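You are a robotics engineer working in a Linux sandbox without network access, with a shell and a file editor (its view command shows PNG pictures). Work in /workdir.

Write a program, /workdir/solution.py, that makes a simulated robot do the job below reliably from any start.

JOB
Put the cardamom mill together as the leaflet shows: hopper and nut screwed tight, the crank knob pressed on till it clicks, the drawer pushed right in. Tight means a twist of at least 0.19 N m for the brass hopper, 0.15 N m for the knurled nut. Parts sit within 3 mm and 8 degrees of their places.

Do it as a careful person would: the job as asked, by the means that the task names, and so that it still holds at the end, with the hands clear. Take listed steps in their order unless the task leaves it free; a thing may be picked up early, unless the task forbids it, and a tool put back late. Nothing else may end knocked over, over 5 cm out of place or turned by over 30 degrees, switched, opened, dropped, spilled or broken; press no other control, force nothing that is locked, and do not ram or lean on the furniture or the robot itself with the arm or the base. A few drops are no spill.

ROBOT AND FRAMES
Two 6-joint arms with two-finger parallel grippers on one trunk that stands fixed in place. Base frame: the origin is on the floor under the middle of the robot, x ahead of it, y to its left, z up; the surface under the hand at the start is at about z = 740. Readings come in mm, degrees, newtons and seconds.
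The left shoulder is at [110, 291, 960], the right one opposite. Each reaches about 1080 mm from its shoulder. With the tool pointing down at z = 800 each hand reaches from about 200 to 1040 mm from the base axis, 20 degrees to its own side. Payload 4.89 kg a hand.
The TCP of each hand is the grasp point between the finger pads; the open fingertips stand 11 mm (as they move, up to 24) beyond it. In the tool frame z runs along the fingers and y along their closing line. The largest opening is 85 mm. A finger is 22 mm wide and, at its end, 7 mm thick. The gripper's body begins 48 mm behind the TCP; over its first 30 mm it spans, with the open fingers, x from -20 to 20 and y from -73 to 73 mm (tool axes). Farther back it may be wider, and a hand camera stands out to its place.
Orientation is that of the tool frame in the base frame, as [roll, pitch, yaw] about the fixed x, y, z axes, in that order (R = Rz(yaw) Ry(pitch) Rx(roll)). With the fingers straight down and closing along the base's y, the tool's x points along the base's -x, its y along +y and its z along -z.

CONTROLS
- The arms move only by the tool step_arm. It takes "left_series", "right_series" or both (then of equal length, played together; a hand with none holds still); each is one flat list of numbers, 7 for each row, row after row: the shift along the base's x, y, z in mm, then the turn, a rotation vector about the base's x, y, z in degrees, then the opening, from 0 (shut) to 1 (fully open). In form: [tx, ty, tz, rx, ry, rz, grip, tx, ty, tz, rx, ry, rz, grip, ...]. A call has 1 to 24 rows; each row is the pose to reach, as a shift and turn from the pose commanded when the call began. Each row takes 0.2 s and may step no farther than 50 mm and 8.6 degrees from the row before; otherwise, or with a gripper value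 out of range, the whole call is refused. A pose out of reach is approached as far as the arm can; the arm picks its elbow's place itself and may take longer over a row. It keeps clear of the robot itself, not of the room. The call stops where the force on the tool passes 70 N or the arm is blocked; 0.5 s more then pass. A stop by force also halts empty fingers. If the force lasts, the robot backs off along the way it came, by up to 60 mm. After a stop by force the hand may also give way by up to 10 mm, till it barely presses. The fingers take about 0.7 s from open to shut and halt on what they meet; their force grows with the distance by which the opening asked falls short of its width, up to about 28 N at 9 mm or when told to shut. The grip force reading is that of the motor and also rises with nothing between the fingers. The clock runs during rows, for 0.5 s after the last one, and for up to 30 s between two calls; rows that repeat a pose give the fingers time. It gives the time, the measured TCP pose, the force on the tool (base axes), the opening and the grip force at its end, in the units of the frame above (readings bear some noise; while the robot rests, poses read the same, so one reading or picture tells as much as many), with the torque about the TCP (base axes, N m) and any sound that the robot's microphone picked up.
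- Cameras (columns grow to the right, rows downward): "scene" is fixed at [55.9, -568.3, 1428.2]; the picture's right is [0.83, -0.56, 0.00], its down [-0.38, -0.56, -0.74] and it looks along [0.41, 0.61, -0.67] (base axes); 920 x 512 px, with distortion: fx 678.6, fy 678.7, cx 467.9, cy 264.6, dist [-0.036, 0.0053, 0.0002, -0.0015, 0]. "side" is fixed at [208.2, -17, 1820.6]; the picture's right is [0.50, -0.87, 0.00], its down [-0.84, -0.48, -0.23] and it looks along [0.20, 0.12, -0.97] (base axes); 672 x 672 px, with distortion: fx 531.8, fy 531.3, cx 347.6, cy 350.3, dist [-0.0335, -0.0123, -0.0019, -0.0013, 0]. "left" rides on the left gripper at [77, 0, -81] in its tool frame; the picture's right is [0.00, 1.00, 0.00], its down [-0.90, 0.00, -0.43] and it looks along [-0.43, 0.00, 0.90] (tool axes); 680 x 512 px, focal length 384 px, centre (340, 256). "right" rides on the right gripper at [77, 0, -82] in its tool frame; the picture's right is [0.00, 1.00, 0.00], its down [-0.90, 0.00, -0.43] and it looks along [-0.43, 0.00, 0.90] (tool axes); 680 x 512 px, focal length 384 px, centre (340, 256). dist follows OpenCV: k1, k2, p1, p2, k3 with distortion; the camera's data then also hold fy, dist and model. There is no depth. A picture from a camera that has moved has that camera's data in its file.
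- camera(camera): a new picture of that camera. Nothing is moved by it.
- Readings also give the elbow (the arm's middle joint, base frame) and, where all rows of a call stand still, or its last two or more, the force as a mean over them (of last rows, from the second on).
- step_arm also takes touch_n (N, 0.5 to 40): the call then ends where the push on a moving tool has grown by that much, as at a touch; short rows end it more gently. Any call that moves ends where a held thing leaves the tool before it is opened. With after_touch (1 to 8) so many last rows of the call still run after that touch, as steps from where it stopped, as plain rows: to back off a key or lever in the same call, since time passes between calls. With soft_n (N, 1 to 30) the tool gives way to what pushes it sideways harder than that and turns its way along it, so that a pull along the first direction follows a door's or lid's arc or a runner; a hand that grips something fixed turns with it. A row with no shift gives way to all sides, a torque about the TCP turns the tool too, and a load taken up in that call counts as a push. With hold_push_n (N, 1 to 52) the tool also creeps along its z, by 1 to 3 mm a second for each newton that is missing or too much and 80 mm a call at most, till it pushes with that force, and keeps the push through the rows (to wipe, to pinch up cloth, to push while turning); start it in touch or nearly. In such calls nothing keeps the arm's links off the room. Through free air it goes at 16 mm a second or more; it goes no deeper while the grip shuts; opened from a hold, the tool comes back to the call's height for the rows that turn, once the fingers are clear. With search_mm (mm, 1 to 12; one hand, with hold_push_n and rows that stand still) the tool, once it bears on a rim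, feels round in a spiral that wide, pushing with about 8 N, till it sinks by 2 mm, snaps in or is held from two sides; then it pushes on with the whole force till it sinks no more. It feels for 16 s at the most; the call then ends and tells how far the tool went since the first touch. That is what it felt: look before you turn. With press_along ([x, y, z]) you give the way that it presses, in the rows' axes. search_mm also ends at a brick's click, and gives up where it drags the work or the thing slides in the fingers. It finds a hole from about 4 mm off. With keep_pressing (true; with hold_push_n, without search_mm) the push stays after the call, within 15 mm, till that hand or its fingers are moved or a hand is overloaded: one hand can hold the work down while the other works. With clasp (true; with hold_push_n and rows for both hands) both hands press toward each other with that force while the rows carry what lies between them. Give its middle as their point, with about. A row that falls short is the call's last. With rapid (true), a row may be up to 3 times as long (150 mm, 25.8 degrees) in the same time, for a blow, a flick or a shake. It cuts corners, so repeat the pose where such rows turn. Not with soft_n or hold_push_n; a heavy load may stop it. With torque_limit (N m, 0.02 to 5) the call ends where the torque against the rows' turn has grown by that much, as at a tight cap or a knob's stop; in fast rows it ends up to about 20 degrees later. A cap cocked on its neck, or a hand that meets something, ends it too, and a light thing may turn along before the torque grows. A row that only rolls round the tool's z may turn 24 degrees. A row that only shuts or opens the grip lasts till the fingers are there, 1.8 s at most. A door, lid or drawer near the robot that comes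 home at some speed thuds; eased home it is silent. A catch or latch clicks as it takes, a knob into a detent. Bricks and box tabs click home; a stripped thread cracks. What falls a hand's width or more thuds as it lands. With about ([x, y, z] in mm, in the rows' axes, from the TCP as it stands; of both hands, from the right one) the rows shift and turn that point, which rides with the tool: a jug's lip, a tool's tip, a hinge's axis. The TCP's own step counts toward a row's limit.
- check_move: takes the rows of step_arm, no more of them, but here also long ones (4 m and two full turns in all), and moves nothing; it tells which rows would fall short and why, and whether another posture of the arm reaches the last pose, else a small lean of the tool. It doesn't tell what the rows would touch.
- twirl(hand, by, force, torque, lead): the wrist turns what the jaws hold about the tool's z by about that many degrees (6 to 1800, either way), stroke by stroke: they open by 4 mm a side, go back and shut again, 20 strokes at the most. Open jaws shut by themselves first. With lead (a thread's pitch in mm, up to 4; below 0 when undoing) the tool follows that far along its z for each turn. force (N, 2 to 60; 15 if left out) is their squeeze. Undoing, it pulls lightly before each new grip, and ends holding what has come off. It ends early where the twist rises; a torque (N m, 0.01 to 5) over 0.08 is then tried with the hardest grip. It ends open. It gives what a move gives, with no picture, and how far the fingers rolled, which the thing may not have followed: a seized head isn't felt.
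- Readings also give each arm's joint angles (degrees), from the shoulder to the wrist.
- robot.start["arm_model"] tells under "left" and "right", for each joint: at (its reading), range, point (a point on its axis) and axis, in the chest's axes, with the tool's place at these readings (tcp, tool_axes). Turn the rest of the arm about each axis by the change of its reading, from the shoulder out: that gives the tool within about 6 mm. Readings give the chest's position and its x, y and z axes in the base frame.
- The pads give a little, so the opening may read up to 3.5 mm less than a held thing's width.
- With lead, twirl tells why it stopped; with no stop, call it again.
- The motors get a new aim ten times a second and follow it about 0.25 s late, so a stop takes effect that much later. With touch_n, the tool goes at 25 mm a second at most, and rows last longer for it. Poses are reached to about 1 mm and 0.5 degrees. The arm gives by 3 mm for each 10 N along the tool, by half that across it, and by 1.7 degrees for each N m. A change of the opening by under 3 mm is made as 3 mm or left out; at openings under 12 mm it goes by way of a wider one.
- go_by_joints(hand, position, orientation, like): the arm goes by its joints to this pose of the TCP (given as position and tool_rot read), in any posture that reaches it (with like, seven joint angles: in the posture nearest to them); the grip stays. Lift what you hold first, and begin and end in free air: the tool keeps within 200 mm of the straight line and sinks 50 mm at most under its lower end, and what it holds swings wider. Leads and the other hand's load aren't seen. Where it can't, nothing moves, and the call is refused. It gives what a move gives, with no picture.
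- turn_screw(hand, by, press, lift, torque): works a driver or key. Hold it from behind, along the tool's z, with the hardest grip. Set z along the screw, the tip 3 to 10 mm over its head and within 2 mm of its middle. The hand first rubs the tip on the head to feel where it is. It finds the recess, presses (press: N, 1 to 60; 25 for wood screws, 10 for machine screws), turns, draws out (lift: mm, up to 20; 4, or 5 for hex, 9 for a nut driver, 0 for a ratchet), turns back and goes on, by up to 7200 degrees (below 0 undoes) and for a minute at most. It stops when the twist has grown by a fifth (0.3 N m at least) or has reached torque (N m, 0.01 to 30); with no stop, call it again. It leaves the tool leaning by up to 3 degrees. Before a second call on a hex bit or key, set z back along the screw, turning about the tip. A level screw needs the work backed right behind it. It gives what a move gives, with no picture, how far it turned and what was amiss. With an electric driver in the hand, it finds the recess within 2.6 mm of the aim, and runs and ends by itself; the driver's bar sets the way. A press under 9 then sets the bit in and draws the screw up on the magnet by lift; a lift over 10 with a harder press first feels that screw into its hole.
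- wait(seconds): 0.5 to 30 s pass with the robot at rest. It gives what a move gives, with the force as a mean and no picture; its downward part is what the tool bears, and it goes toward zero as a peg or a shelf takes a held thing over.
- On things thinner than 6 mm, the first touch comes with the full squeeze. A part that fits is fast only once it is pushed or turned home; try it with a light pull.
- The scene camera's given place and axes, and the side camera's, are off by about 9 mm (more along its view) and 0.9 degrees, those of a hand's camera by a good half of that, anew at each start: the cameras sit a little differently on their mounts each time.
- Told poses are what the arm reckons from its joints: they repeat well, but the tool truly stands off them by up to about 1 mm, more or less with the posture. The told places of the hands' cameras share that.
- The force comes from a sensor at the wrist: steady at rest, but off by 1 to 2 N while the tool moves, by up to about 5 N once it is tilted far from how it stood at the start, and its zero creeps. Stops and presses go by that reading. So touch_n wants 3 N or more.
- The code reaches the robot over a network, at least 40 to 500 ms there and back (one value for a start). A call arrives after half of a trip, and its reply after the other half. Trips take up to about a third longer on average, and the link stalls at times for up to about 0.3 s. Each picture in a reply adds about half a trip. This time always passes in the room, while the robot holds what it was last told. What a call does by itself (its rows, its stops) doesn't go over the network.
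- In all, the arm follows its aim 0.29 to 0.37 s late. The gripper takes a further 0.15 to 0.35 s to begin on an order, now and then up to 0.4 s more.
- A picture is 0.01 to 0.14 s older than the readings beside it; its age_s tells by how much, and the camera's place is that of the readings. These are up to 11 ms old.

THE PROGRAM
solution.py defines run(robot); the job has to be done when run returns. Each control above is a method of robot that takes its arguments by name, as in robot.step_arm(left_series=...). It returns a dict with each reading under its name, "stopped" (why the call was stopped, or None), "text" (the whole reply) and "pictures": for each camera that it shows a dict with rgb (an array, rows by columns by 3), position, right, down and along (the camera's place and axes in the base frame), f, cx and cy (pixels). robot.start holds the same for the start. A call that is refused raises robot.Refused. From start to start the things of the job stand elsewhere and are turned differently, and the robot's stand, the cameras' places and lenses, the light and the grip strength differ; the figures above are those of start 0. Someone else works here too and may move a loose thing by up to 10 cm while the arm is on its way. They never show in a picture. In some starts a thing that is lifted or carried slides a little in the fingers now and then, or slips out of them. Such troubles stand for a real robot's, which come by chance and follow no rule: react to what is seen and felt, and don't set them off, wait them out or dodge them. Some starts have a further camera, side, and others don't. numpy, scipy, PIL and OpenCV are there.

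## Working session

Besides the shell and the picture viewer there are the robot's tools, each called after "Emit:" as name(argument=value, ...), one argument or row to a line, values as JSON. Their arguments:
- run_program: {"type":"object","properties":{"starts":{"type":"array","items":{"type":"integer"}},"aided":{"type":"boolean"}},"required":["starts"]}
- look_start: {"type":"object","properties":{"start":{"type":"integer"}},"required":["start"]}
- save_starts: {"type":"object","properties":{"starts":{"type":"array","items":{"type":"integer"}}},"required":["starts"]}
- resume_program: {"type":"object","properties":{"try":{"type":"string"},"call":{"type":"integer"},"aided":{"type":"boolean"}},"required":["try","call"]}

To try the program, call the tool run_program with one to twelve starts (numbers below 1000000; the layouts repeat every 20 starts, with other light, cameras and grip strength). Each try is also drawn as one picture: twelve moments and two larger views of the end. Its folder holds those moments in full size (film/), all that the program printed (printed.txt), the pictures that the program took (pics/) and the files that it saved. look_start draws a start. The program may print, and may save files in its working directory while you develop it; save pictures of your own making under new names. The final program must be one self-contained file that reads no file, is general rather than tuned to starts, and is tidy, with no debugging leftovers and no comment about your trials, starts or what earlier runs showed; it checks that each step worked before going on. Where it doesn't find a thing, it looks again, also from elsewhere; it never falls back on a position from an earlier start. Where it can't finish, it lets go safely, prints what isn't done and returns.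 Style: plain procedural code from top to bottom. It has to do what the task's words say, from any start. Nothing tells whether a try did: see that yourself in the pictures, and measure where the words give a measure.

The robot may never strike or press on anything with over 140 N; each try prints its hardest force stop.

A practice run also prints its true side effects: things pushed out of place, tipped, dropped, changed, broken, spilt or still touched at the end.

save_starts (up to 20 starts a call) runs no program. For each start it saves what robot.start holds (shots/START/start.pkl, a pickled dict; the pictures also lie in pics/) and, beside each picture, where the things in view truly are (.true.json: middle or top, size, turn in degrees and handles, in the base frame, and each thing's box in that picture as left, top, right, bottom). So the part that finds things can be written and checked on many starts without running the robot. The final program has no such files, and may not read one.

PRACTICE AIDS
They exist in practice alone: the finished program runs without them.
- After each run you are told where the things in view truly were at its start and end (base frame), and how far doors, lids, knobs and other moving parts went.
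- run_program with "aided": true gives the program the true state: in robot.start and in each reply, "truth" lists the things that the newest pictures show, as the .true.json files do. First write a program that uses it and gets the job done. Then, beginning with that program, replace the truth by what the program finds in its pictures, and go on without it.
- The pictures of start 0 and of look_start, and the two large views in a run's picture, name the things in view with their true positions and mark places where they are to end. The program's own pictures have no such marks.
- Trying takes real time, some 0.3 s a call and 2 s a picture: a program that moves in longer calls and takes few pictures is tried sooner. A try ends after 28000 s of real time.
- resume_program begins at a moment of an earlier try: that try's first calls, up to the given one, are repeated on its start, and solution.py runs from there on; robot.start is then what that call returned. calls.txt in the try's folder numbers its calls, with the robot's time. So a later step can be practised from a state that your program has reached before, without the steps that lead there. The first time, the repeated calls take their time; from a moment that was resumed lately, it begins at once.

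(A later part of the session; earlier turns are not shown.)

View /tmp/o.png

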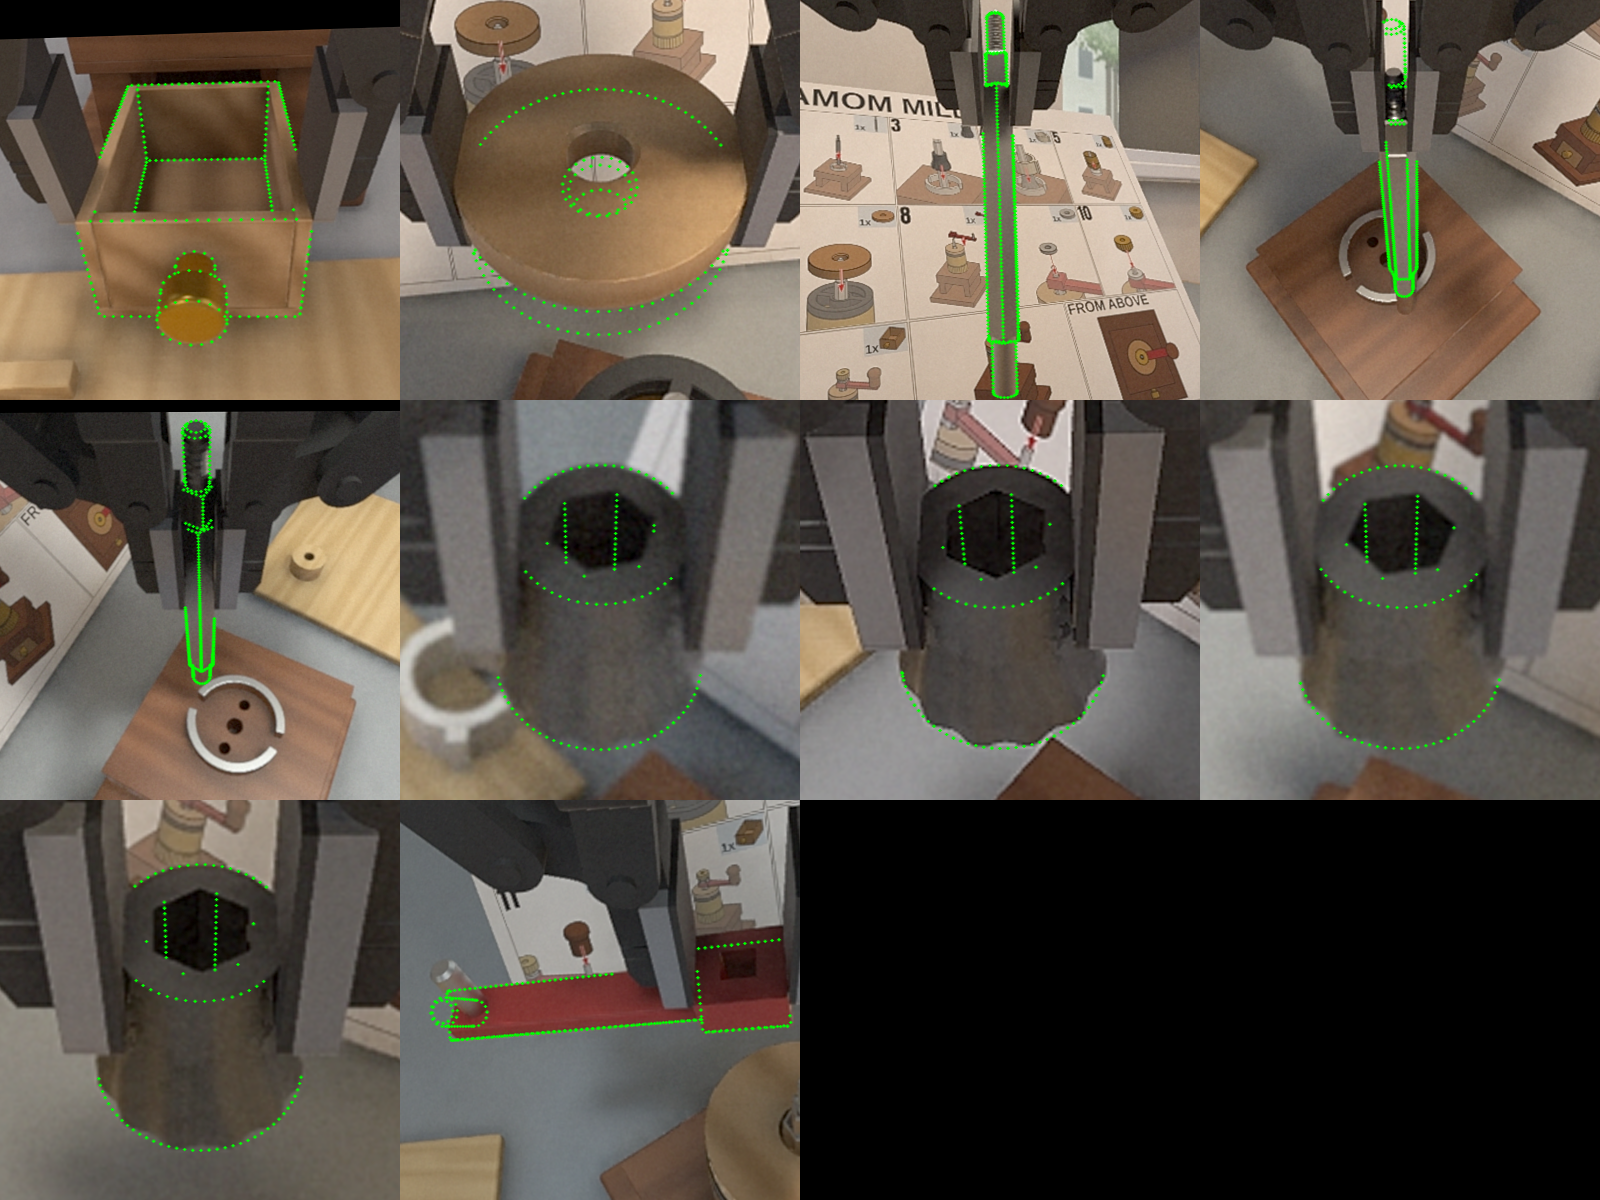

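```bash
cd /workdir && wc -l src/* && cat src/i_job.py
```

```text
   61 src/a_geom.py
  126 src/b_shape.py
   37 src/c_models.py
  117 src/d_fit.py
  130 src/e_arm.py
   85 src/f_cal.py
  265 src/g_find.py
  219 src/h_plan.py
  814 src/i_job.py
 1854 total
# ---------------------------------------------------------------- looking round

SURVEY = ((450, 240, 0, 25), (680, 240, 0, 25), (750, 130, 0, 0), (500, 40, -20, 0), (520, 140, 90, 0), (560, 380, -90, 0))


def note(name, pose):
    """Notes a thing's pose. What is mounted goes with the cabinet."""
    places[name] = pose
    if name in mounted:
        mounted[name] = inv(places["cabinet"]) @ pose
    if name == "cabinet":
        places.update({part: pose @ at for part, at in mounted.items()})


def survey():
    """Looks over the whole table, from a little elsewhere each time, and finds what is not where it was."""
    stage('survey')  # DEV
    views, aside = [], np.sin(2.4 * state["surveys"])
    state["surveys"] += 1
    for hand in HANDS:
        use(hand)
        park(hand)
        set_grip(hand, 85)
        for x, y, yaw, lean in SURVEY:
            move(hand, pointing([x, (y + 30 * aside) * SIDE[hand], 1045], (yaw + 12 * aside) * SIDE[hand], lean))
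            views.append(look(hand))
        if hand not in state["grey"]:
            calibrate(hand, views[-len(SURVEY):])
    for name in [name for name in places if name in LOOKS and name not in mounted]:
        near = seeing(views, places[name], SHAPES[name])
        pose, score = fit(SHAPES[name], places[name], near, (1, 1, 1, 2, 2, 2), others=neighbours(name, places[name]))
        log('still', name, '%.2f' % score, '%.1f' % unlikeness(name, pose, near))  # DEV
        if score < 0.38 or norm((pose - places[name])[:2, 3]) > 3 or name in HOLDS and unlikeness(name, pose, near) > 3.5:
            for gone in [name, *mounted] if name == "cabinet" else [name]:
                del places[gone]
    layer = edge_layers(views, state["first"][0])
    for name in LOOKS:
        if name in HOLDS and "leaflet" not in places:
            find_leaflet(room_points(views))
        if name not in places and name not in mounted:
            feet = [0] if name in FURNITURE else [0, 10, 18] + [76, 152] * (state["surveys"] > 2)
            pose = search(name, views, layer, np.add(feet, TABLE))
            if pose is not None:
                note(name, pose)
    breadth = max([600] + [abs(places[name][1, 3]) + 390 for name in FURNITURE if name in places])
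    if state["surveys"] == 1:
        state["first"] = views, dict(places)
    state.update(views=views, doubt="cabinet" not in places, breadth=breadth)


def need(name):
    """Makes sure that it is known where the cabinet and this thing are."""
    if state["doubt"] or name not in places:
        survey()
    if state["doubt"] or name not in places:
        raise Trouble(f"the {'cabinet' if state['doubt'] else name} isn't found")


def study(hand, anchor):
    """Two views, from left and right, of what the hand would hold at the anchor."""
    set_grip(hand, 85)
    views = []
    for side in (1, -1):
        options = [[shift(0, 0, up - spare) @ anchor @ shift(x, side * y, -70) for spare in (0, 5)]
                   for up in (0, 20, 45, 90) for y in (45, 20) for x in (-40, -10, 20)]
        _, poses = easiest(options, range(0, 86, 17), places, [hand])  # the fingers may go on to any opening there
        if poses:
            travel(hand, poses[0])
            views.append(look(hand))
    if not views:
        state["barred"].append((hand, anchor))
        raise Trouble("there is no room to look from")
    return views


def refit_cabinet(views):
    """Follows the cabinet, which may have slid or turned a little, if the views show it."""
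    pose = places["cabinet"]
    options = dict(slack=(1.5, 1.5, 0.15, 0.02, 0.02, 1), others=neighbours("cabinet", pose))
    if sum(len(visible_edges(SHAPES["cabinet"], pose, view, options["others"])[0]) for view in views) < 120:
        log('cabinet out of sight')  # DEV
        return
    best = fit(SHAPES["cabinet"], pose, views, **options)
    if best[1] < 0.55:
        poses = [pose @ shift(4 * x, 4 * y) @ turn(Z, angle) for angle in range(-28, 12, 4) for x, y, _ in SIDEWAYS[:5]]
        best = max(best, scan("cabinet", poses, views, **options), key=lambda result: result[1])
    log('cabinet', ps(best[0]), '%.2f' % best[1], 'moved', (inv(pose) @ best[0])[:3, 3])  # DEV
    if best[1] < 0.38:
        state["doubt"] = True
        raise Trouble("the cabinet isn't where it was")
    note("cabinet", best[0])


def refit_held(hand, view):
    """Finds how the part lies in the fingers, where it may have slid."""
    def slid(xs, drops, angles):
        slides = [shift(x, 0, z + 15) @ turn(Y, angle) @ shift(0, 0, -15) @ held @ turn(Z, roll)
                  for x, z, angle, roll in itertools.product(xs, drops, angles, (0, 30, -30) if name == "shaft" else (0,))]
        return scan(name, slides, own, slack=(2, 0.5, 2, 1, 5, 5), pivot=pads)

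    name, held = state["held"][hand]
    own, pads = [dict(view, camera=state["mount"][hand])], apply(inv(held), Z * 15)
    pose, score = fit(SHAPES[name], held, own, (1.5, 0.7, 0.4, 1, 2, 3), pivot=pads)
    other, better = slid((-4, 0, 4), range(0, 20 if name == "shaft" else 8, 4), range(-12, 13, 6))
    if max(score, better) < 0.48:
        other, better = slid(range(-9, 10, 3), range(0, 19, 3), range(-36, 37, 6))
    log('held', name, *(f"| {(p - held)[:3, 3]} {rotvec(p[:3, :3] @ held[:3, :3].T)} {s:.2f}" for p, s in ((pose, score), (other, better))))  # DEV
    if max(score, better) < 0.39:
        raise Trouble(f"the {name} lies amiss in the fingers")
    state["held"][hand] = name, other if better > score + 0.08 else pose


def find_shaft(views):
    """The shaft as it leans in its play. Its turn is noted."""
    upright = places["shaft"]
    options = dict(slack=(0.2, 0.2, 0.3, 2, 2, 3), pivot=Z * 10, others=neighbours("shaft", upright))
    leans = np.linspace(-1.6, 1.6, 5)
    poses = [upright @ frame(Z * 10, rot([a, b, 0])) @ shift(0, 0, -10) for a in leans for b in leans]
    pose, score = scan("shaft", poses, views, **options)
    if "crank" not in mounted:
        spun, better = scan("shaft", [pose @ turn(Z, angle) for angle in range(-90, 90, 10)], views, **options)
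        log('spin', ps(pose), '%.2f' % score, ps(spun), '%.2f' % better)  # DEV
        pose, score = (spun, better) if better > score + 0.04 else (pose, score)
        note("shaft", frame(upright[:3, 3], rot(Z * heading(pose[:3, 0]))))
    log('shaft tip', apply(inv(places["cabinet"]) @ pose, Z * 129.5), '%.1f %.2f' % (heading(pose[:3, 0]), score))  # DEV
    return pose if score > 0.25 else upright


def find_crank(views, sweep=12):
    """Notes how the crank points: drooping on the shaft, or, once the nut is on, leaning with it."""
    level = frame(apply(places["cabinet"], Z * (SEATS["crank"] + 0.3)), rot(Z * heading(places["crank"][:3, 0])))
    if "nut" in state["fast"]:
        droops, options = [np.eye(4), shift(2.5) @ turn(Y, 1.5)], dict(slack=(0.2, 0.2, 0.2, 0.5, 0.5, 4), pivot=Z * -94)
    else:
        droops = [np.eye(4), shift(2.5) @ turn(Y, 4), shift(2.5) @ turn(Y, 8), shift(0, 2.5), shift(0, -2.5)]
        options = dict(slack=(2, 2, 0.7, 2, 3, 4), pivot=Z * 6)
    poses = [level @ turn(Z, angle) @ droop for angle in range(-sweep, sweep + 1, 3) for droop in droops]
    others = neighbours("crank", level)
    kept = scan("crank", [places["crank"]], views, slack=(0.7, 0.7, 0.5, 0.4, 0.4, 1), others=others)
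    swept = scan("crank", poses, views, others=others, **options)
    pose, score = swept if swept[1] > kept[1] + 0.04 else kept
    log('kept/swept', *(f"| {apply(inv(places['cabinet']) @ p, [70, 0, 23.5])} {s:.2f}" for p, s in (kept, swept)))  # DEV
    log('crank', ps(inv(places["cabinet"]) @ pose), 'heading %.1f %.2f' % (heading(pose[:3, 0]), score))  # DEV
    if score < 0.4 and sweep < 180:
        find_crank(views, 180)
    elif score > 0.3:
        note("crank", pose)
        if "knob" in mounted:
            note("knob", pose @ KNOB)


# ---------------------------------------------------------------- taking parts up and setting them down

# Heights over the cabinet's foot: where each part's underside ends up, and where its key (hexagon or square) first meets.
SEATS = {"shaft": 56, "cone burr": 76, "ring burr": 76, "hopper": 76, "bearing ring": 127.8, "lid": 141.8,
         "crank": 159.6, "washer": 171.4, "nut": 175.5, "knob": 165.3, "drawer": 12}
KEYS = {"cone burr": 160, "crank": 171}
# How far above its seat a part stops until it is screwed or pressed home.
SHORT = {"hopper": 10, "nut": 6.3, "knob": 4}
# How much higher it may seem to stop and yet be past all that could catch it.
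LEEWAY = {"shaft": 9, "lid": 8, "crank": 6, "washer": 5, "nut": 1.7, "knob": 7}
# While the nut is screwed on, the crank points to the left hand, which steadies it.
CRANK_HEADING = 90
KNOB = shift(70, 0, 5.7)
# The drawer in front of its opening, started in it, and right in.
LANE, SHUT = (shift(0, -94, 14), shift(0, -52, 14)), shift(0, -5.7, 12)


def seats(name):
    """The poses in which the part may go onto the mill."""
    cabinet = places["cabinet"]
    if name == "drawer":
        return [cabinet @ LANE[1]]
    point = (places["crank"] @ KNOB)[:3, 3] if name == "knob" else apply(cabinet, Z * SEATS[name])
    shaft = heading(places["shaft"][:3, 0]) if "shaft" in mounted else CRANK_HEADING
    slots = heading(cabinet[:3, 0]) + np.array([0, 180])
    yaws = {"shaft": CRANK_HEADING + np.arange(0, 360, 90), "cone burr": shaft + np.arange(0, 360, 60),
            "ring burr": slots, "bearing ring": slots, "crank": [CRANK_HEADING + wrap(shaft - CRANK_HEADING, 90)]}
    return [frame(point, rot(Z * yaw)) for yaw in yaws.get(name, range(0, 360, 30))]


def entry(name, seat):
    """The height at which the part first meets the mill on its way down."""
    return seat[2, 3] + {"shaft": 20, "knob": 18}.get(name, 185.7 - SEATS[name])


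def hover(name, seat, grip):
    """A tool pose short of the seat, from which the camera sees both the part and where it goes."""
    if name == "drawer":
        return seat @ inv(LANE[1]) @ LANE[0] @ shift(0, -4, 25) @ grip
    pose = shift(0, 0, entry(name, seat) + (32 if name == "shaft" else 14) - seat[2, 3]) @ seat @ grip
    aside = HOLDS[name][0][0] / 2 + 8 + 20 * norm(pose[:2, 2])
    return frame((16 * pose[:3, 1] - aside * unit(pose[:3, 0] * [1, 1, 0])) * [1, 1, 0]) @ pose


def fall(name, pose, width, maps):
    """How far above its seat the part has to be let go for the hand, which would end at this pose, to stay clear."""
    return max(0.0, 0.5 - clearance(shift(0, 0, SHORT.get(name, 0) / 2) @ pose, width, maps))


def routes_to_mill(name, pose):
    options = seats(name)

    def goals(hand, grip, maps):
        for seat in options:
            drop = fall(name, seat @ grip["pose"], grip["width"], maps)
            if drop <= MOST_FALL.get(name, 0):
                poses = [shift(0, 0, drop + SHORT.get(name, 0) / 2) @ seat @ grip["pose"], hover(name, seat, grip["pose"])]
                roll = to_numbers(hand, poses[0])[5] if name in ("hopper", "nut") else 80
                cost = strain(hand, poses, [grip["width"]], maps)
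                yield cost + 4 * drop / MOST_FALL.get(name, 1) + ((roll - 80) / 60) ** 2, seat
    return routes(name, pose, grips(name, pose, MOST_LEAN.get(name, 20), 2), goals, ["right"] if name == "nut" else HANDS)


def detours(name, pose, rest, most_lean, onward):
    """As a list of one, the easiest route that sets the part down at this tilt so that there is a route onward."""
    tried = []
    for route in routes(name, pose, grips(name, pose, most_lean), resting(name, rest, pose[:3, 3])):
        goal = route[3]
        mark = np.r_[goal[:3, 3] / 60, goal[:3, 2 if name in ROUND else 0] / 0.6]
        if len(tried) < 12 and all(norm(mark - other) > 1 for other in tried):
            tried.append(mark)
            if onward(goal):
                return [route]
    return []


def choose_route(name):
    """Hand, grip and goal for the part, and whether that goal is on the mill or only a better place to take it from.
    None if there is no way."""
    def stand_up(pose):
        return detours(name, pose, 0, 70, lambda goal: routes_to_mill(name, goal))

    pose = places[name]
    if name not in LYING and 45 < tilt(pose) < 135:
        return None
    direct = routes_to_mill(name, pose)
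    found = direct or stand_up(pose)
    if not found and name in LYING and tilt(pose) > 45:
        found = detours(name, pose, LYING[name], 180, lambda goal: routes_to_mill(name, goal) or stand_up(goal))
    return (*found[0][1:], bool(direct)) if found else None


def levelled(name, pose):
    middle = SHAPES[name]["middle"]
    return frame(apply(pose, middle), rot(Z * heading(pose[:3, 0]))) @ frame(-middle)


def confirm(name, views, first):
    """Refits a loose part to close views, or gives it up as not being there."""
    model, pose = SHAPES[name], places.pop(name)
    options = dict(slack=(4, 4, 3, 10, 10, 10), others=neighbours(name, pose))
    if first:
        starts = [pose, levelled(name, pose)] if tilt(pose) < 30 else [pose]
        gap = above(height_map(places), apply(starts[-1], model["corners"])).min()
        if 2 < abs(gap) < 9:
            starts.append(shift(0, 0, -gap) @ starts[-1])
        pose = scan(name, [shift(4 * x, 4 * y) @ start for start in starts for x, y, _ in SIDEWAYS], views, **options)[0]
        pose, score = fit_turns(name, pose, views, **options)
    else:
        pose = fit(model, pose, views, spreads=(1.5, 1, 0.8, 0.8), **options)[0]
        score = fit(model, pose, views[-1:], (0.5, 0.5, 0.5, 1, 1, 1), (1, 0.8), options["others"])[1]
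    log('close', name, ps(pose), '%.2f' % score, 'unlike %.1f' % unlikeness(name, pose, views))  # DEV
    if score < 0.36:
        raise Trouble(f"the {name} isn't where it was")
    places[name] = levelled(name, pose) if name in ROUND and tilt(pose) < 6 else pose


def take(hand, name, grip, views):
    width = grip["width"]
    set_grip(hand, grip["wide"])
    travel(hand, places[name] @ grip["pose"] @ BACK)
    confirm(name, views + [look(hand)], False)
    pose = places.pop(name)
    goal = pose @ grip["pose"]
    if feel(hand, goal, step=5, touch=6):
        log('touched', (inv(goal) @ tool(hand))[:3, 3])  # DEV
        move(hand, state["aim"][hand] @ shift(0, 0, -2))
    arrived = norm((tool(hand) - goal)[:3, 3]) < 4.5
    if arrived:
        set_grip(hand, 0)
    log('gripped', name, opening(hand), 'off', (inv(goal) @ tool(hand))[:3, 3], 'F', force(hand))  # DEV
    if not arrived or abs(opening(hand) - width) > min(7.5, width / 2):
        set_grip(hand, opening(hand) + SPARE / 2)
        move(hand, state["aim"][hand] @ BACK)
        raise Trouble(f"the grip on the {name} failed")
    state["held"][hand] = name, inv(tool(hand)) @ pose
    state["taken"] = grip, pose
    move(hand, shift(0, 0, 25) @ state["aim"][hand], step=10)
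< truncated lines 301-500 >
...ob"):
        find_crank(views)
    cabinet, pose = places["cabinet"], places[name]
    seat, way = frame([*pose[:2, 3], cabinet[2, 3] + SEATS[name]], pose[:3, :3]), Z
    starts, most, slack = [seat], entry(name, seat) - seat[2, 3] + 3, (1, 1, 2, 2, 2, 5)
    if name == "drawer":
        seat, way = cabinet @ SHUT, -cabinet[:3, 1]
        starts, most, slack = [seat], 64, (2, 2, 0.5, 1, 1, 2)
    elif name == "shaft":
        starts = [find_shaft(views)]
    elif name in ("washer", "nut"):
        starts = [shift(2 * x, 2 * y) @ seat for x, y, _ in SIDEWAYS[:5]]
    poses = [frame(way * far) @ start for start in starts for far in np.arange(0, most, 3.5)]
    pose, score = scan(name, poses, views, slack=slack, others=neighbours(name, pose))
    far = (pose - seat)[:3, 3] @ way
    log('inspect', name, ps(inv(cabinet) @ pose), 'far %.1f score %.2f' % (far, score))  # DEV
    seated = far < {"crank": 4.5, "washer": 4.5, "drawer": 2.2}.get(name, 3)
    if score < 0.3 or not (seated or name in (*SHORT, "drawer")):
        del mounted[name], places[name]
        if score > 0.3:
            note(name, pose)
        raise Trouble(f"the {name} isn't on its seat")
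    if name != "shaft":
        note(name, pose)
    return seated


def steady_crank():
    """Sets the left hand's fingers loosely on both sides of the crank, so that the shaft can't turn along."""
    def fork():
        crank = places["crank"]
        for lean in (60, 52, 45):
            pose = pointing(apply(crank, [62, 0, 4]), heading(crank[:3, 0]), lean) @ shift(0, 0, -23)
            if easiest([[pose, pose @ BACK]], [45], all_but("crank"), ["left"])[0]:
                return pose
        raise Trouble("the left hand can't get to the crank")

    set_grip("left", 45)
    travel("left", fork() @ BACK)
    find_crank([look("left")])
    feel("left", fork(), step=5, touch=6)
    set_grip("left", 18)


def upright_grips(point, turns=(0,)):
    """Options (see easiest) for a hand to stand straight over the point and to turn there."""
    return [[pointing(point, yaw + angle) for angle in turns] for yaw in range(0, 360, 20)]


def grip_on_mill(options, width, things, hands=HANDS):
    """Takes hold at the first pose of the easiest option. Gives the hand and that option."""
    hand, poses = easiest(options, [width, width + SPARE], things, hands)
    use(hand)
    set_grip(hand, width + SPARE)
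    travel(hand, shift(0, 0, 40) @ poses[0])
    before = places["cabinet"]
    refit_cabinet([look(hand)])
    poses = [places["cabinet"] @ inv(before) @ pose for pose in poses]
    if not feel(hand, poses[0], step=5, touch=7) or norm((tool(hand) - poses[0])[:3, 3]) < 3:
        set_grip(hand, 0)
    log('grip on mill', hand, opening(hand), (inv(poses[0]) @ tool(hand))[:3, 3], force(hand))  # DEV
    if abs(opening(hand) - width) > 5:
        set_grip(hand, width + SPARE)
        state["doubt"] = True
        raise Trouble("the grip on the mill failed")
    return hand, poses


def tighten(name):
    """Screws the hopper or the nut down. If no hand holds it, one takes it."""
    stage(name + ' tighten')  # DEV
    hand, (width, _, heights, _) = state["hand"], HOLDS[name][0]
    if hand in state["held"]:
        axis = frame((tool(hand) @ state["held"].pop(hand)[1])[:3, 3])
    else:
        options = upright_grips(apply(places[name], Z * (heights[0] + finger_reach(width))), (0, -80, -160))
        hand = grip_on_mill(options, width, all_but(name), HANDS if name == "hopper" else ["right"])[0]
        axis = frame(tool(hand)[:3, 3])
    if name == "nut":
        steady_crank()
    start = state["aim"][hand]
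    angles = np.arange(7.5, np.clip(to_numbers(hand, start)[5] + 100, 16, 181), 7.5)
    play(hand, [axis @ turn(Z, -angle) @ inv(axis) @ start for angle in angles], hold_push_n=5, torque_limit=0.12)
    squeeze, torque, lead = (30, 0.27, 4) if name == "hopper" else (20, 0.22, 1)
    for _ in range(2 if name == "hopper" else 6):
        upright = pointing([*axis[:2, 3], tool(hand)[2, 3]], heading(-tool(hand)[:3, 0]))
        if norm((upright - tool(hand))[:3, 3]) > 1.2 or tilt(tool(hand)) < 178.5:
            set_grip(hand, width + 8)
            move(hand, upright)
        stopped = call("twirl", hand=hand, by=720, force=squeeze, torque=torque, lead=lead)["stopped"]
        state["aim"][hand], state["grip"][hand] = tool(hand), opening(hand)
        log('twirl', (inv(places["cabinet"]) @ tool(hand))[:3, 3], to_numbers(hand, tool(hand))[3:], stopped, state["now"]["text"].splitlines()[-3:-1])  # DEV
        if stopped:
            break
    slipped = re.search(r"at about ([\d.]+) N m", stopped or "")
    if "torque" in (stopped or "") or slipped and float(slipped[1]) > torque - 0.04:
        state["fast"].add(name)
    set_grip(hand, width + SPARE)
    if name == "nut":
        set_grip("left", 45)
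        move("left", state["aim"]["left"] @ BACK)
        park("left")


def press_knob():
    """Presses the knob down with the shut fingertips until it clicks."""
    stage('knob press')  # DEV
    hand, poses = easiest(upright_grips(apply(places["knob"], Z * (48 + finger_reach(0)))), [0], places)
    use(hand)
    if opening(hand) > 3:
        travel(hand, shift(0, 0, 30) @ poses[0])
    set_grip(hand, 0)
    travel(hand, poses[0])
    rest = force(hand)[2]
    feel(hand, shift(0, 0, -22) @ poses[0], touch=4)
    for _ in range(16):
        if "knob" in state["fast"] or force(hand)[2] - rest > 52:
            break
        play(hand, [shift(0, 0, -2.5) @ state["aim"][hand]] * 3)
    log('pressed', force(hand))  # DEV
    move(hand, poses[0], step=20)


def pushes(cabinet, out):
    """Options (see easiest) for the shut fingers to push the drawer home from this far out."""
    options = []
    for lean in (10, 20, 0, 30):
        for sign in (-1, 1):
            yaw = heading(-sign * cabinet[:3, 1])
            options.append([pointing(apply(cabinet, [0, y, 25]), yaw, sign * lean) @ shift(0, 0, -finger_reach(0))
                            for y in (-out - 76, -72)])
    return options


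def push_drawer():
    """Pushes the drawer in by its knob until it stops."""
    stage('drawer push')  # DEV
    cabinet = places["cabinet"]
    hand, poses = easiest(pushes(cabinet, -(inv(cabinet) @ places["drawer"])[1, 3]), [0], all_but("drawer"))
    use(hand)
    travel(hand, shift(0, 0, 60) @ poses[0])
    set_grip(hand, 0)
    if not feel(hand, poses[0], step=5, touch=5):
        feel(hand, poses[1], touch=7)
    log('pushed', apply(inv(cabinet) @ tool(hand), Z * 24), force(hand))  # DEV
    move(hand, frame(cabinet[:3, 1] * -15) @ state["aim"][hand], step=10)
    move(hand, shift(0, 0, 50) @ state["aim"][hand])
    note("drawer", cabinet @ SHUT)


def fit_part(name):
    """Puts the part on, makes it fast, and checks that it sits where it belongs."""
    need("cabinet")
    if name not in mounted:
        put_on(name)
    if name not in ("hopper", "nut") and state["held"]:
        release(state["hand"])
    for _ in range(3):
        if name in ("hopper", "nut") and name not in state["fast"]:
            tighten(name)
        elif name == "knob" and name not in state["fast"]:
            press_knob()
        elif name == "drawer":
            push_drawer()
        seated = inspect(name)
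        if seated and (name in state["fast"] or name not in SHORT):
            return
        if name != "knob":
            state["fast"].discard(name)
    if not seated:
        if name in SHORT and name not in state["fast"] and mounted[name][2, 3] > SEATS[name] + SHORT[name] - 1.5:
            del mounted[name]  # it never took, so it is put on anew
        raise Trouble(f"the {name} won't go home")


def guide(options, width, things):
    """Takes hold at the first pose of the easiest option, goes through its other poses and lets go."""
    hand, poses = grip_on_mill(options, width, things)
    if len(poses) > 1:
        move(hand, *poses[1:], step=8, degrees=5)
    set_grip(hand, width + SPARE)


def view_crank():
    """Looks from above at the cabinet, the crank and its knob."""
    hand, poses = easiest(upright_grips(apply(places["cabinet"] @ mounted["crank"], [30, 0, 55])), [0], {})
    use(hand)
    views = study(hand, poses[0])
    refit_cabinet(views)
    find_crank(views)
    note("knob", scan("knob", [places["knob"]], views, slack=(1, 1, 1, 1, 1, 5))[0])


def point_crank():
    """Turns the crank by its nut to point as the leaflet shows, and trues it up by its knob."""
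    stage('crank turn')  # DEV
    need("cabinet")
    level = shift(0, 0, SEATS["crank"])
    for allowed in (1.3, 1.3, 1.4, 1.7, 2.2, 3.5):
        view_crank()
        cabinet = places["cabinet"]
        angle, miss = -heading(mounted["knob"][:3, 3]), (mounted["knob"] - KNOB)[:2, 3]
        log('crank off by %.1f' % angle, miss)  # DEV
        if norm(miss * [0.6, 1]) < allowed:
            return
        # The crank's weight leans the shaft in its play, so the hand sets it a little the other way.
        if norm(miss) > 7:
            point = apply(cabinet, [-1, 0, SEATS["nut"] + 5 + finger_reach(25.6)])
            guide(upright_grips(point, (0, angle / 2, angle)), 25.6, all_but("nut"))
        else:
            point = apply(cabinet @ level @ KNOB, [-1.5, 0, 20 + finger_reach(28)])
            guide([[pointing(point, heading(cabinet[:2, :2] @ miss) + side)] for side in (90, -90)], 28, all_but("knob"))
        note("crank", places["cabinet"] @ level)
        note("knob", places["crank"] @ KNOB)
    raise Trouble("the crank won't stay as it should")


def lane_is_free(cabinet):
    """Whether, with the cabinet standing so and the mill on it, a hand can slide the drawer in and push it home."""
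    things, start = {**all_but(*HOLDS), "cabinet": cabinet, "hopper": cabinet @ shift(0, 0, 94)}, cabinet @ LANE[0]
    slides = [[start @ grip["pose"], cabinet @ LANE[1] @ grip["pose"]] for grip in grips("drawer", start, 40, 1)]
    return (above(room(all_but(*HOLDS, "cabinet"))[2], apply(start, SHAPES["drawer"]["corners"])).min() > 1
            and easiest(slides, [56], things)[0] and easiest(pushes(cabinet, 52), [0], things)[0])


def place_for_cabinet():
    """The least change of the cabinet's pose that leaves the drawer a way in; None if it needs none, or none helps."""
    cabinet, heights = places["cabinet"], room(all_but("cabinet"))[8]
    if lane_is_free(cabinet):
        return None
    changes = sorted(itertools.product((0, 20, 40), range(-96, 97, 12)), key=lambda change: change[0] + change[1] ** 2 / 12)
    for back, angle in changes[1:]:
        steps = [cabinet @ shift(0, back * part) @ turn(Z, angle * part) for part in (0.3, 0.65, 1)]
        if min(above(heights, apply(step, SHAPES["cabinet"]["corners"])).min() for step in steps) > -3:
            if lane_is_free(steps[-1]) and lane_is_free(steps[-1] @ shift(0, -4)):
                return steps[-1]
    return None


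def ready_cabinet():
    """Finds the cabinet and its front, and shifts it a little if the drawer would have no way in."""
    for _ in range(3):
        need("cabinet")
        stage('cabinet')  # DEV
        views = []
        for front in (places["cabinet"], places["cabinet"] @ turn(Z, 180)):
            options = [[pointing(apply(front, [0, -out, up]), heading(front[:3, 1]) + angle)]
                       for out, up in ((110, 150), (60, 170), (0, 200)) for angle in (0, -25, 25)]
            hand, poses = easiest(options, [85], places)
            if hand:
                use(hand)
                set_grip(hand, 85)
                travel(hand, poses[0])
                views.append(look(hand))
        refit_cabinet(views)
        cabinet = fit_turns("cabinet", places["cabinet"], views + state["views"], slack=(1, 1, 1, 0.02, 0.02, 1))[0]
        cabinet = fit(SHAPES["cabinet"], cabinet, views, (1, 1, 1, 0.02, 0.02, 1))[0]
        log('cabinet', ps(cabinet))  # DEV
        note("cabinet", cabinet)
        goal = place_for_cabinet()
        if goal is None:
            return
        log('shift cabinet by', ps(inv(cabinet) @ goal))  # DEV
        collar = [pointing(Z * (78 + finger_reach(48.6)), yaw) for yaw in (0, 180, 30, 210, -30, 150)]
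        way = cabinet, shift(0, 0, 4) @ cabinet, shift(0, 0, 4) @ goal, goal
        guide([[pose @ grip for pose in way] for grip in collar], 48.6, all_but("cabinet"))
        note("cabinet", goal)
        state["views"] = []


# ---------------------------------------------------------------- the job

def start_afresh(robot):
    """Sets up the record of the robot, with nothing known of the table yet."""
    places.clear()
    mounted.clear()
    state.update(
        robot=robot,
        now=dict(robot.start),                       # the newest readings
        hand="right",                                # the hand at work
        grip=dict.fromkeys(HANDS, 85.0),             # the opening asked of each hand
        held={},                                     # what a hand holds, and its pose in the tool's frame
        mount=dict.fromkeys(HANDS, NOMINAL_MOUNT),   # each camera's pose in the tool's frame
        grey={},                                     # the table's colour in each camera
        surveys=0,                                   # how often the table has been looked over
        first=([], {}),                              # the views and places from the first time
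        doubt=True,                                  # whether it has to be looked over now
        barred=[],                                   # poses that a hand couldn't get to
        stuck=set(),                                 # parts for which no grip was found
        fast=set(),                                  # parts that were felt to be tight or heard to click
    )
    state["aim"] = {hand: tool(hand) for hand in HANDS}


def run(robot):
    start_afresh(robot)
    steps = ["cabinet", *list(SEATS)[:-1], "crank's direction", "drawer", "last check of the crank"]
    steps = dev_steps(steps)  # DEV
    failures = 0
    while steps and failures < 12:
        try:
            if failures:
                let_go()
            if steps[0] == "cabinet":
                ready_cabinet()
            elif steps[0] in SEATS:
                fit_part(steps[0])
            else:
                point_crank()
            steps, failures = steps[1:], 0
            dev_done(steps)  # DEV
        except Exception as trouble:
            print(f"{steps[0]}: {trouble}")
            state["doubt"] |= not isinstance(trouble, Trouble)
            dev_trace(trouble)  # DEV
            log('TROUBLE', steps[0], trouble)  # DEV
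            failures += 1
            failures += dev_fail()  # DEV
    for _ in range(3):
        try:
            let_go()
            break
        except Exception as trouble:
            print(f"letting go: {trouble}")
    steps += [f"{name} made fast" for name in SHORT if name not in state["fast"] and name not in steps]
    print("Not done: " + ", ".join(steps) if steps else "The mill is put together.")
```

```bash
cd /workdir && cat t32.py && cat ed.py
```

```text
from dev import *
import sys
ims=[]
for d,n in [('034_start179',114),('032_start148',116),('032_start148',51),('032_start148',55),('032_start148',21),('033_start150',18),('032_start140',38),('034_start160',24),('029_start61',24),('033_start144',24),('032_start156',54)]:
    V=views('runs/'+d,nums=[n])
    if not V or not V[0]['held']: print('none',d,n);continue
    v=V[0];h=v['hand'];state['held']=dict(v['held']);state['mount'][h]=inv(v['tool'])@v['camera'];t0=time.time()
    print(d,n,end=' ')
    try: refit_held(h,v)
    except Trouble as e: print(e)
    nm,H=state['held'][h];print('   %.1fs'%(time.time()-t0))
    ims.append(overlay(v,[(SHAPES[nm],v['tool']@H)],n=400))
tile(ims,4,'/tmp/o.png')
def sub(p,old,new,n=1):
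    s=open(p).read()
    assert s.count(old)>=1,(p,old)
    assert n!=1 or s.count(old)==1,(p,old,s.count(old))
    open(p,'w').write(s.replace(old,new))
def between(p,a,b,new):
    s=open(p).read();i=s.index(a);j=s.index(b,i+1) if b else len(s)
    open(p,'w').write(s[:i]+new+s[j:])
C,D,E_,F,G,H,J=['src/'+x+'.py' for x in 'c_models d_fit e_arm f_cal g_find h_plan i_job'.split()]
```

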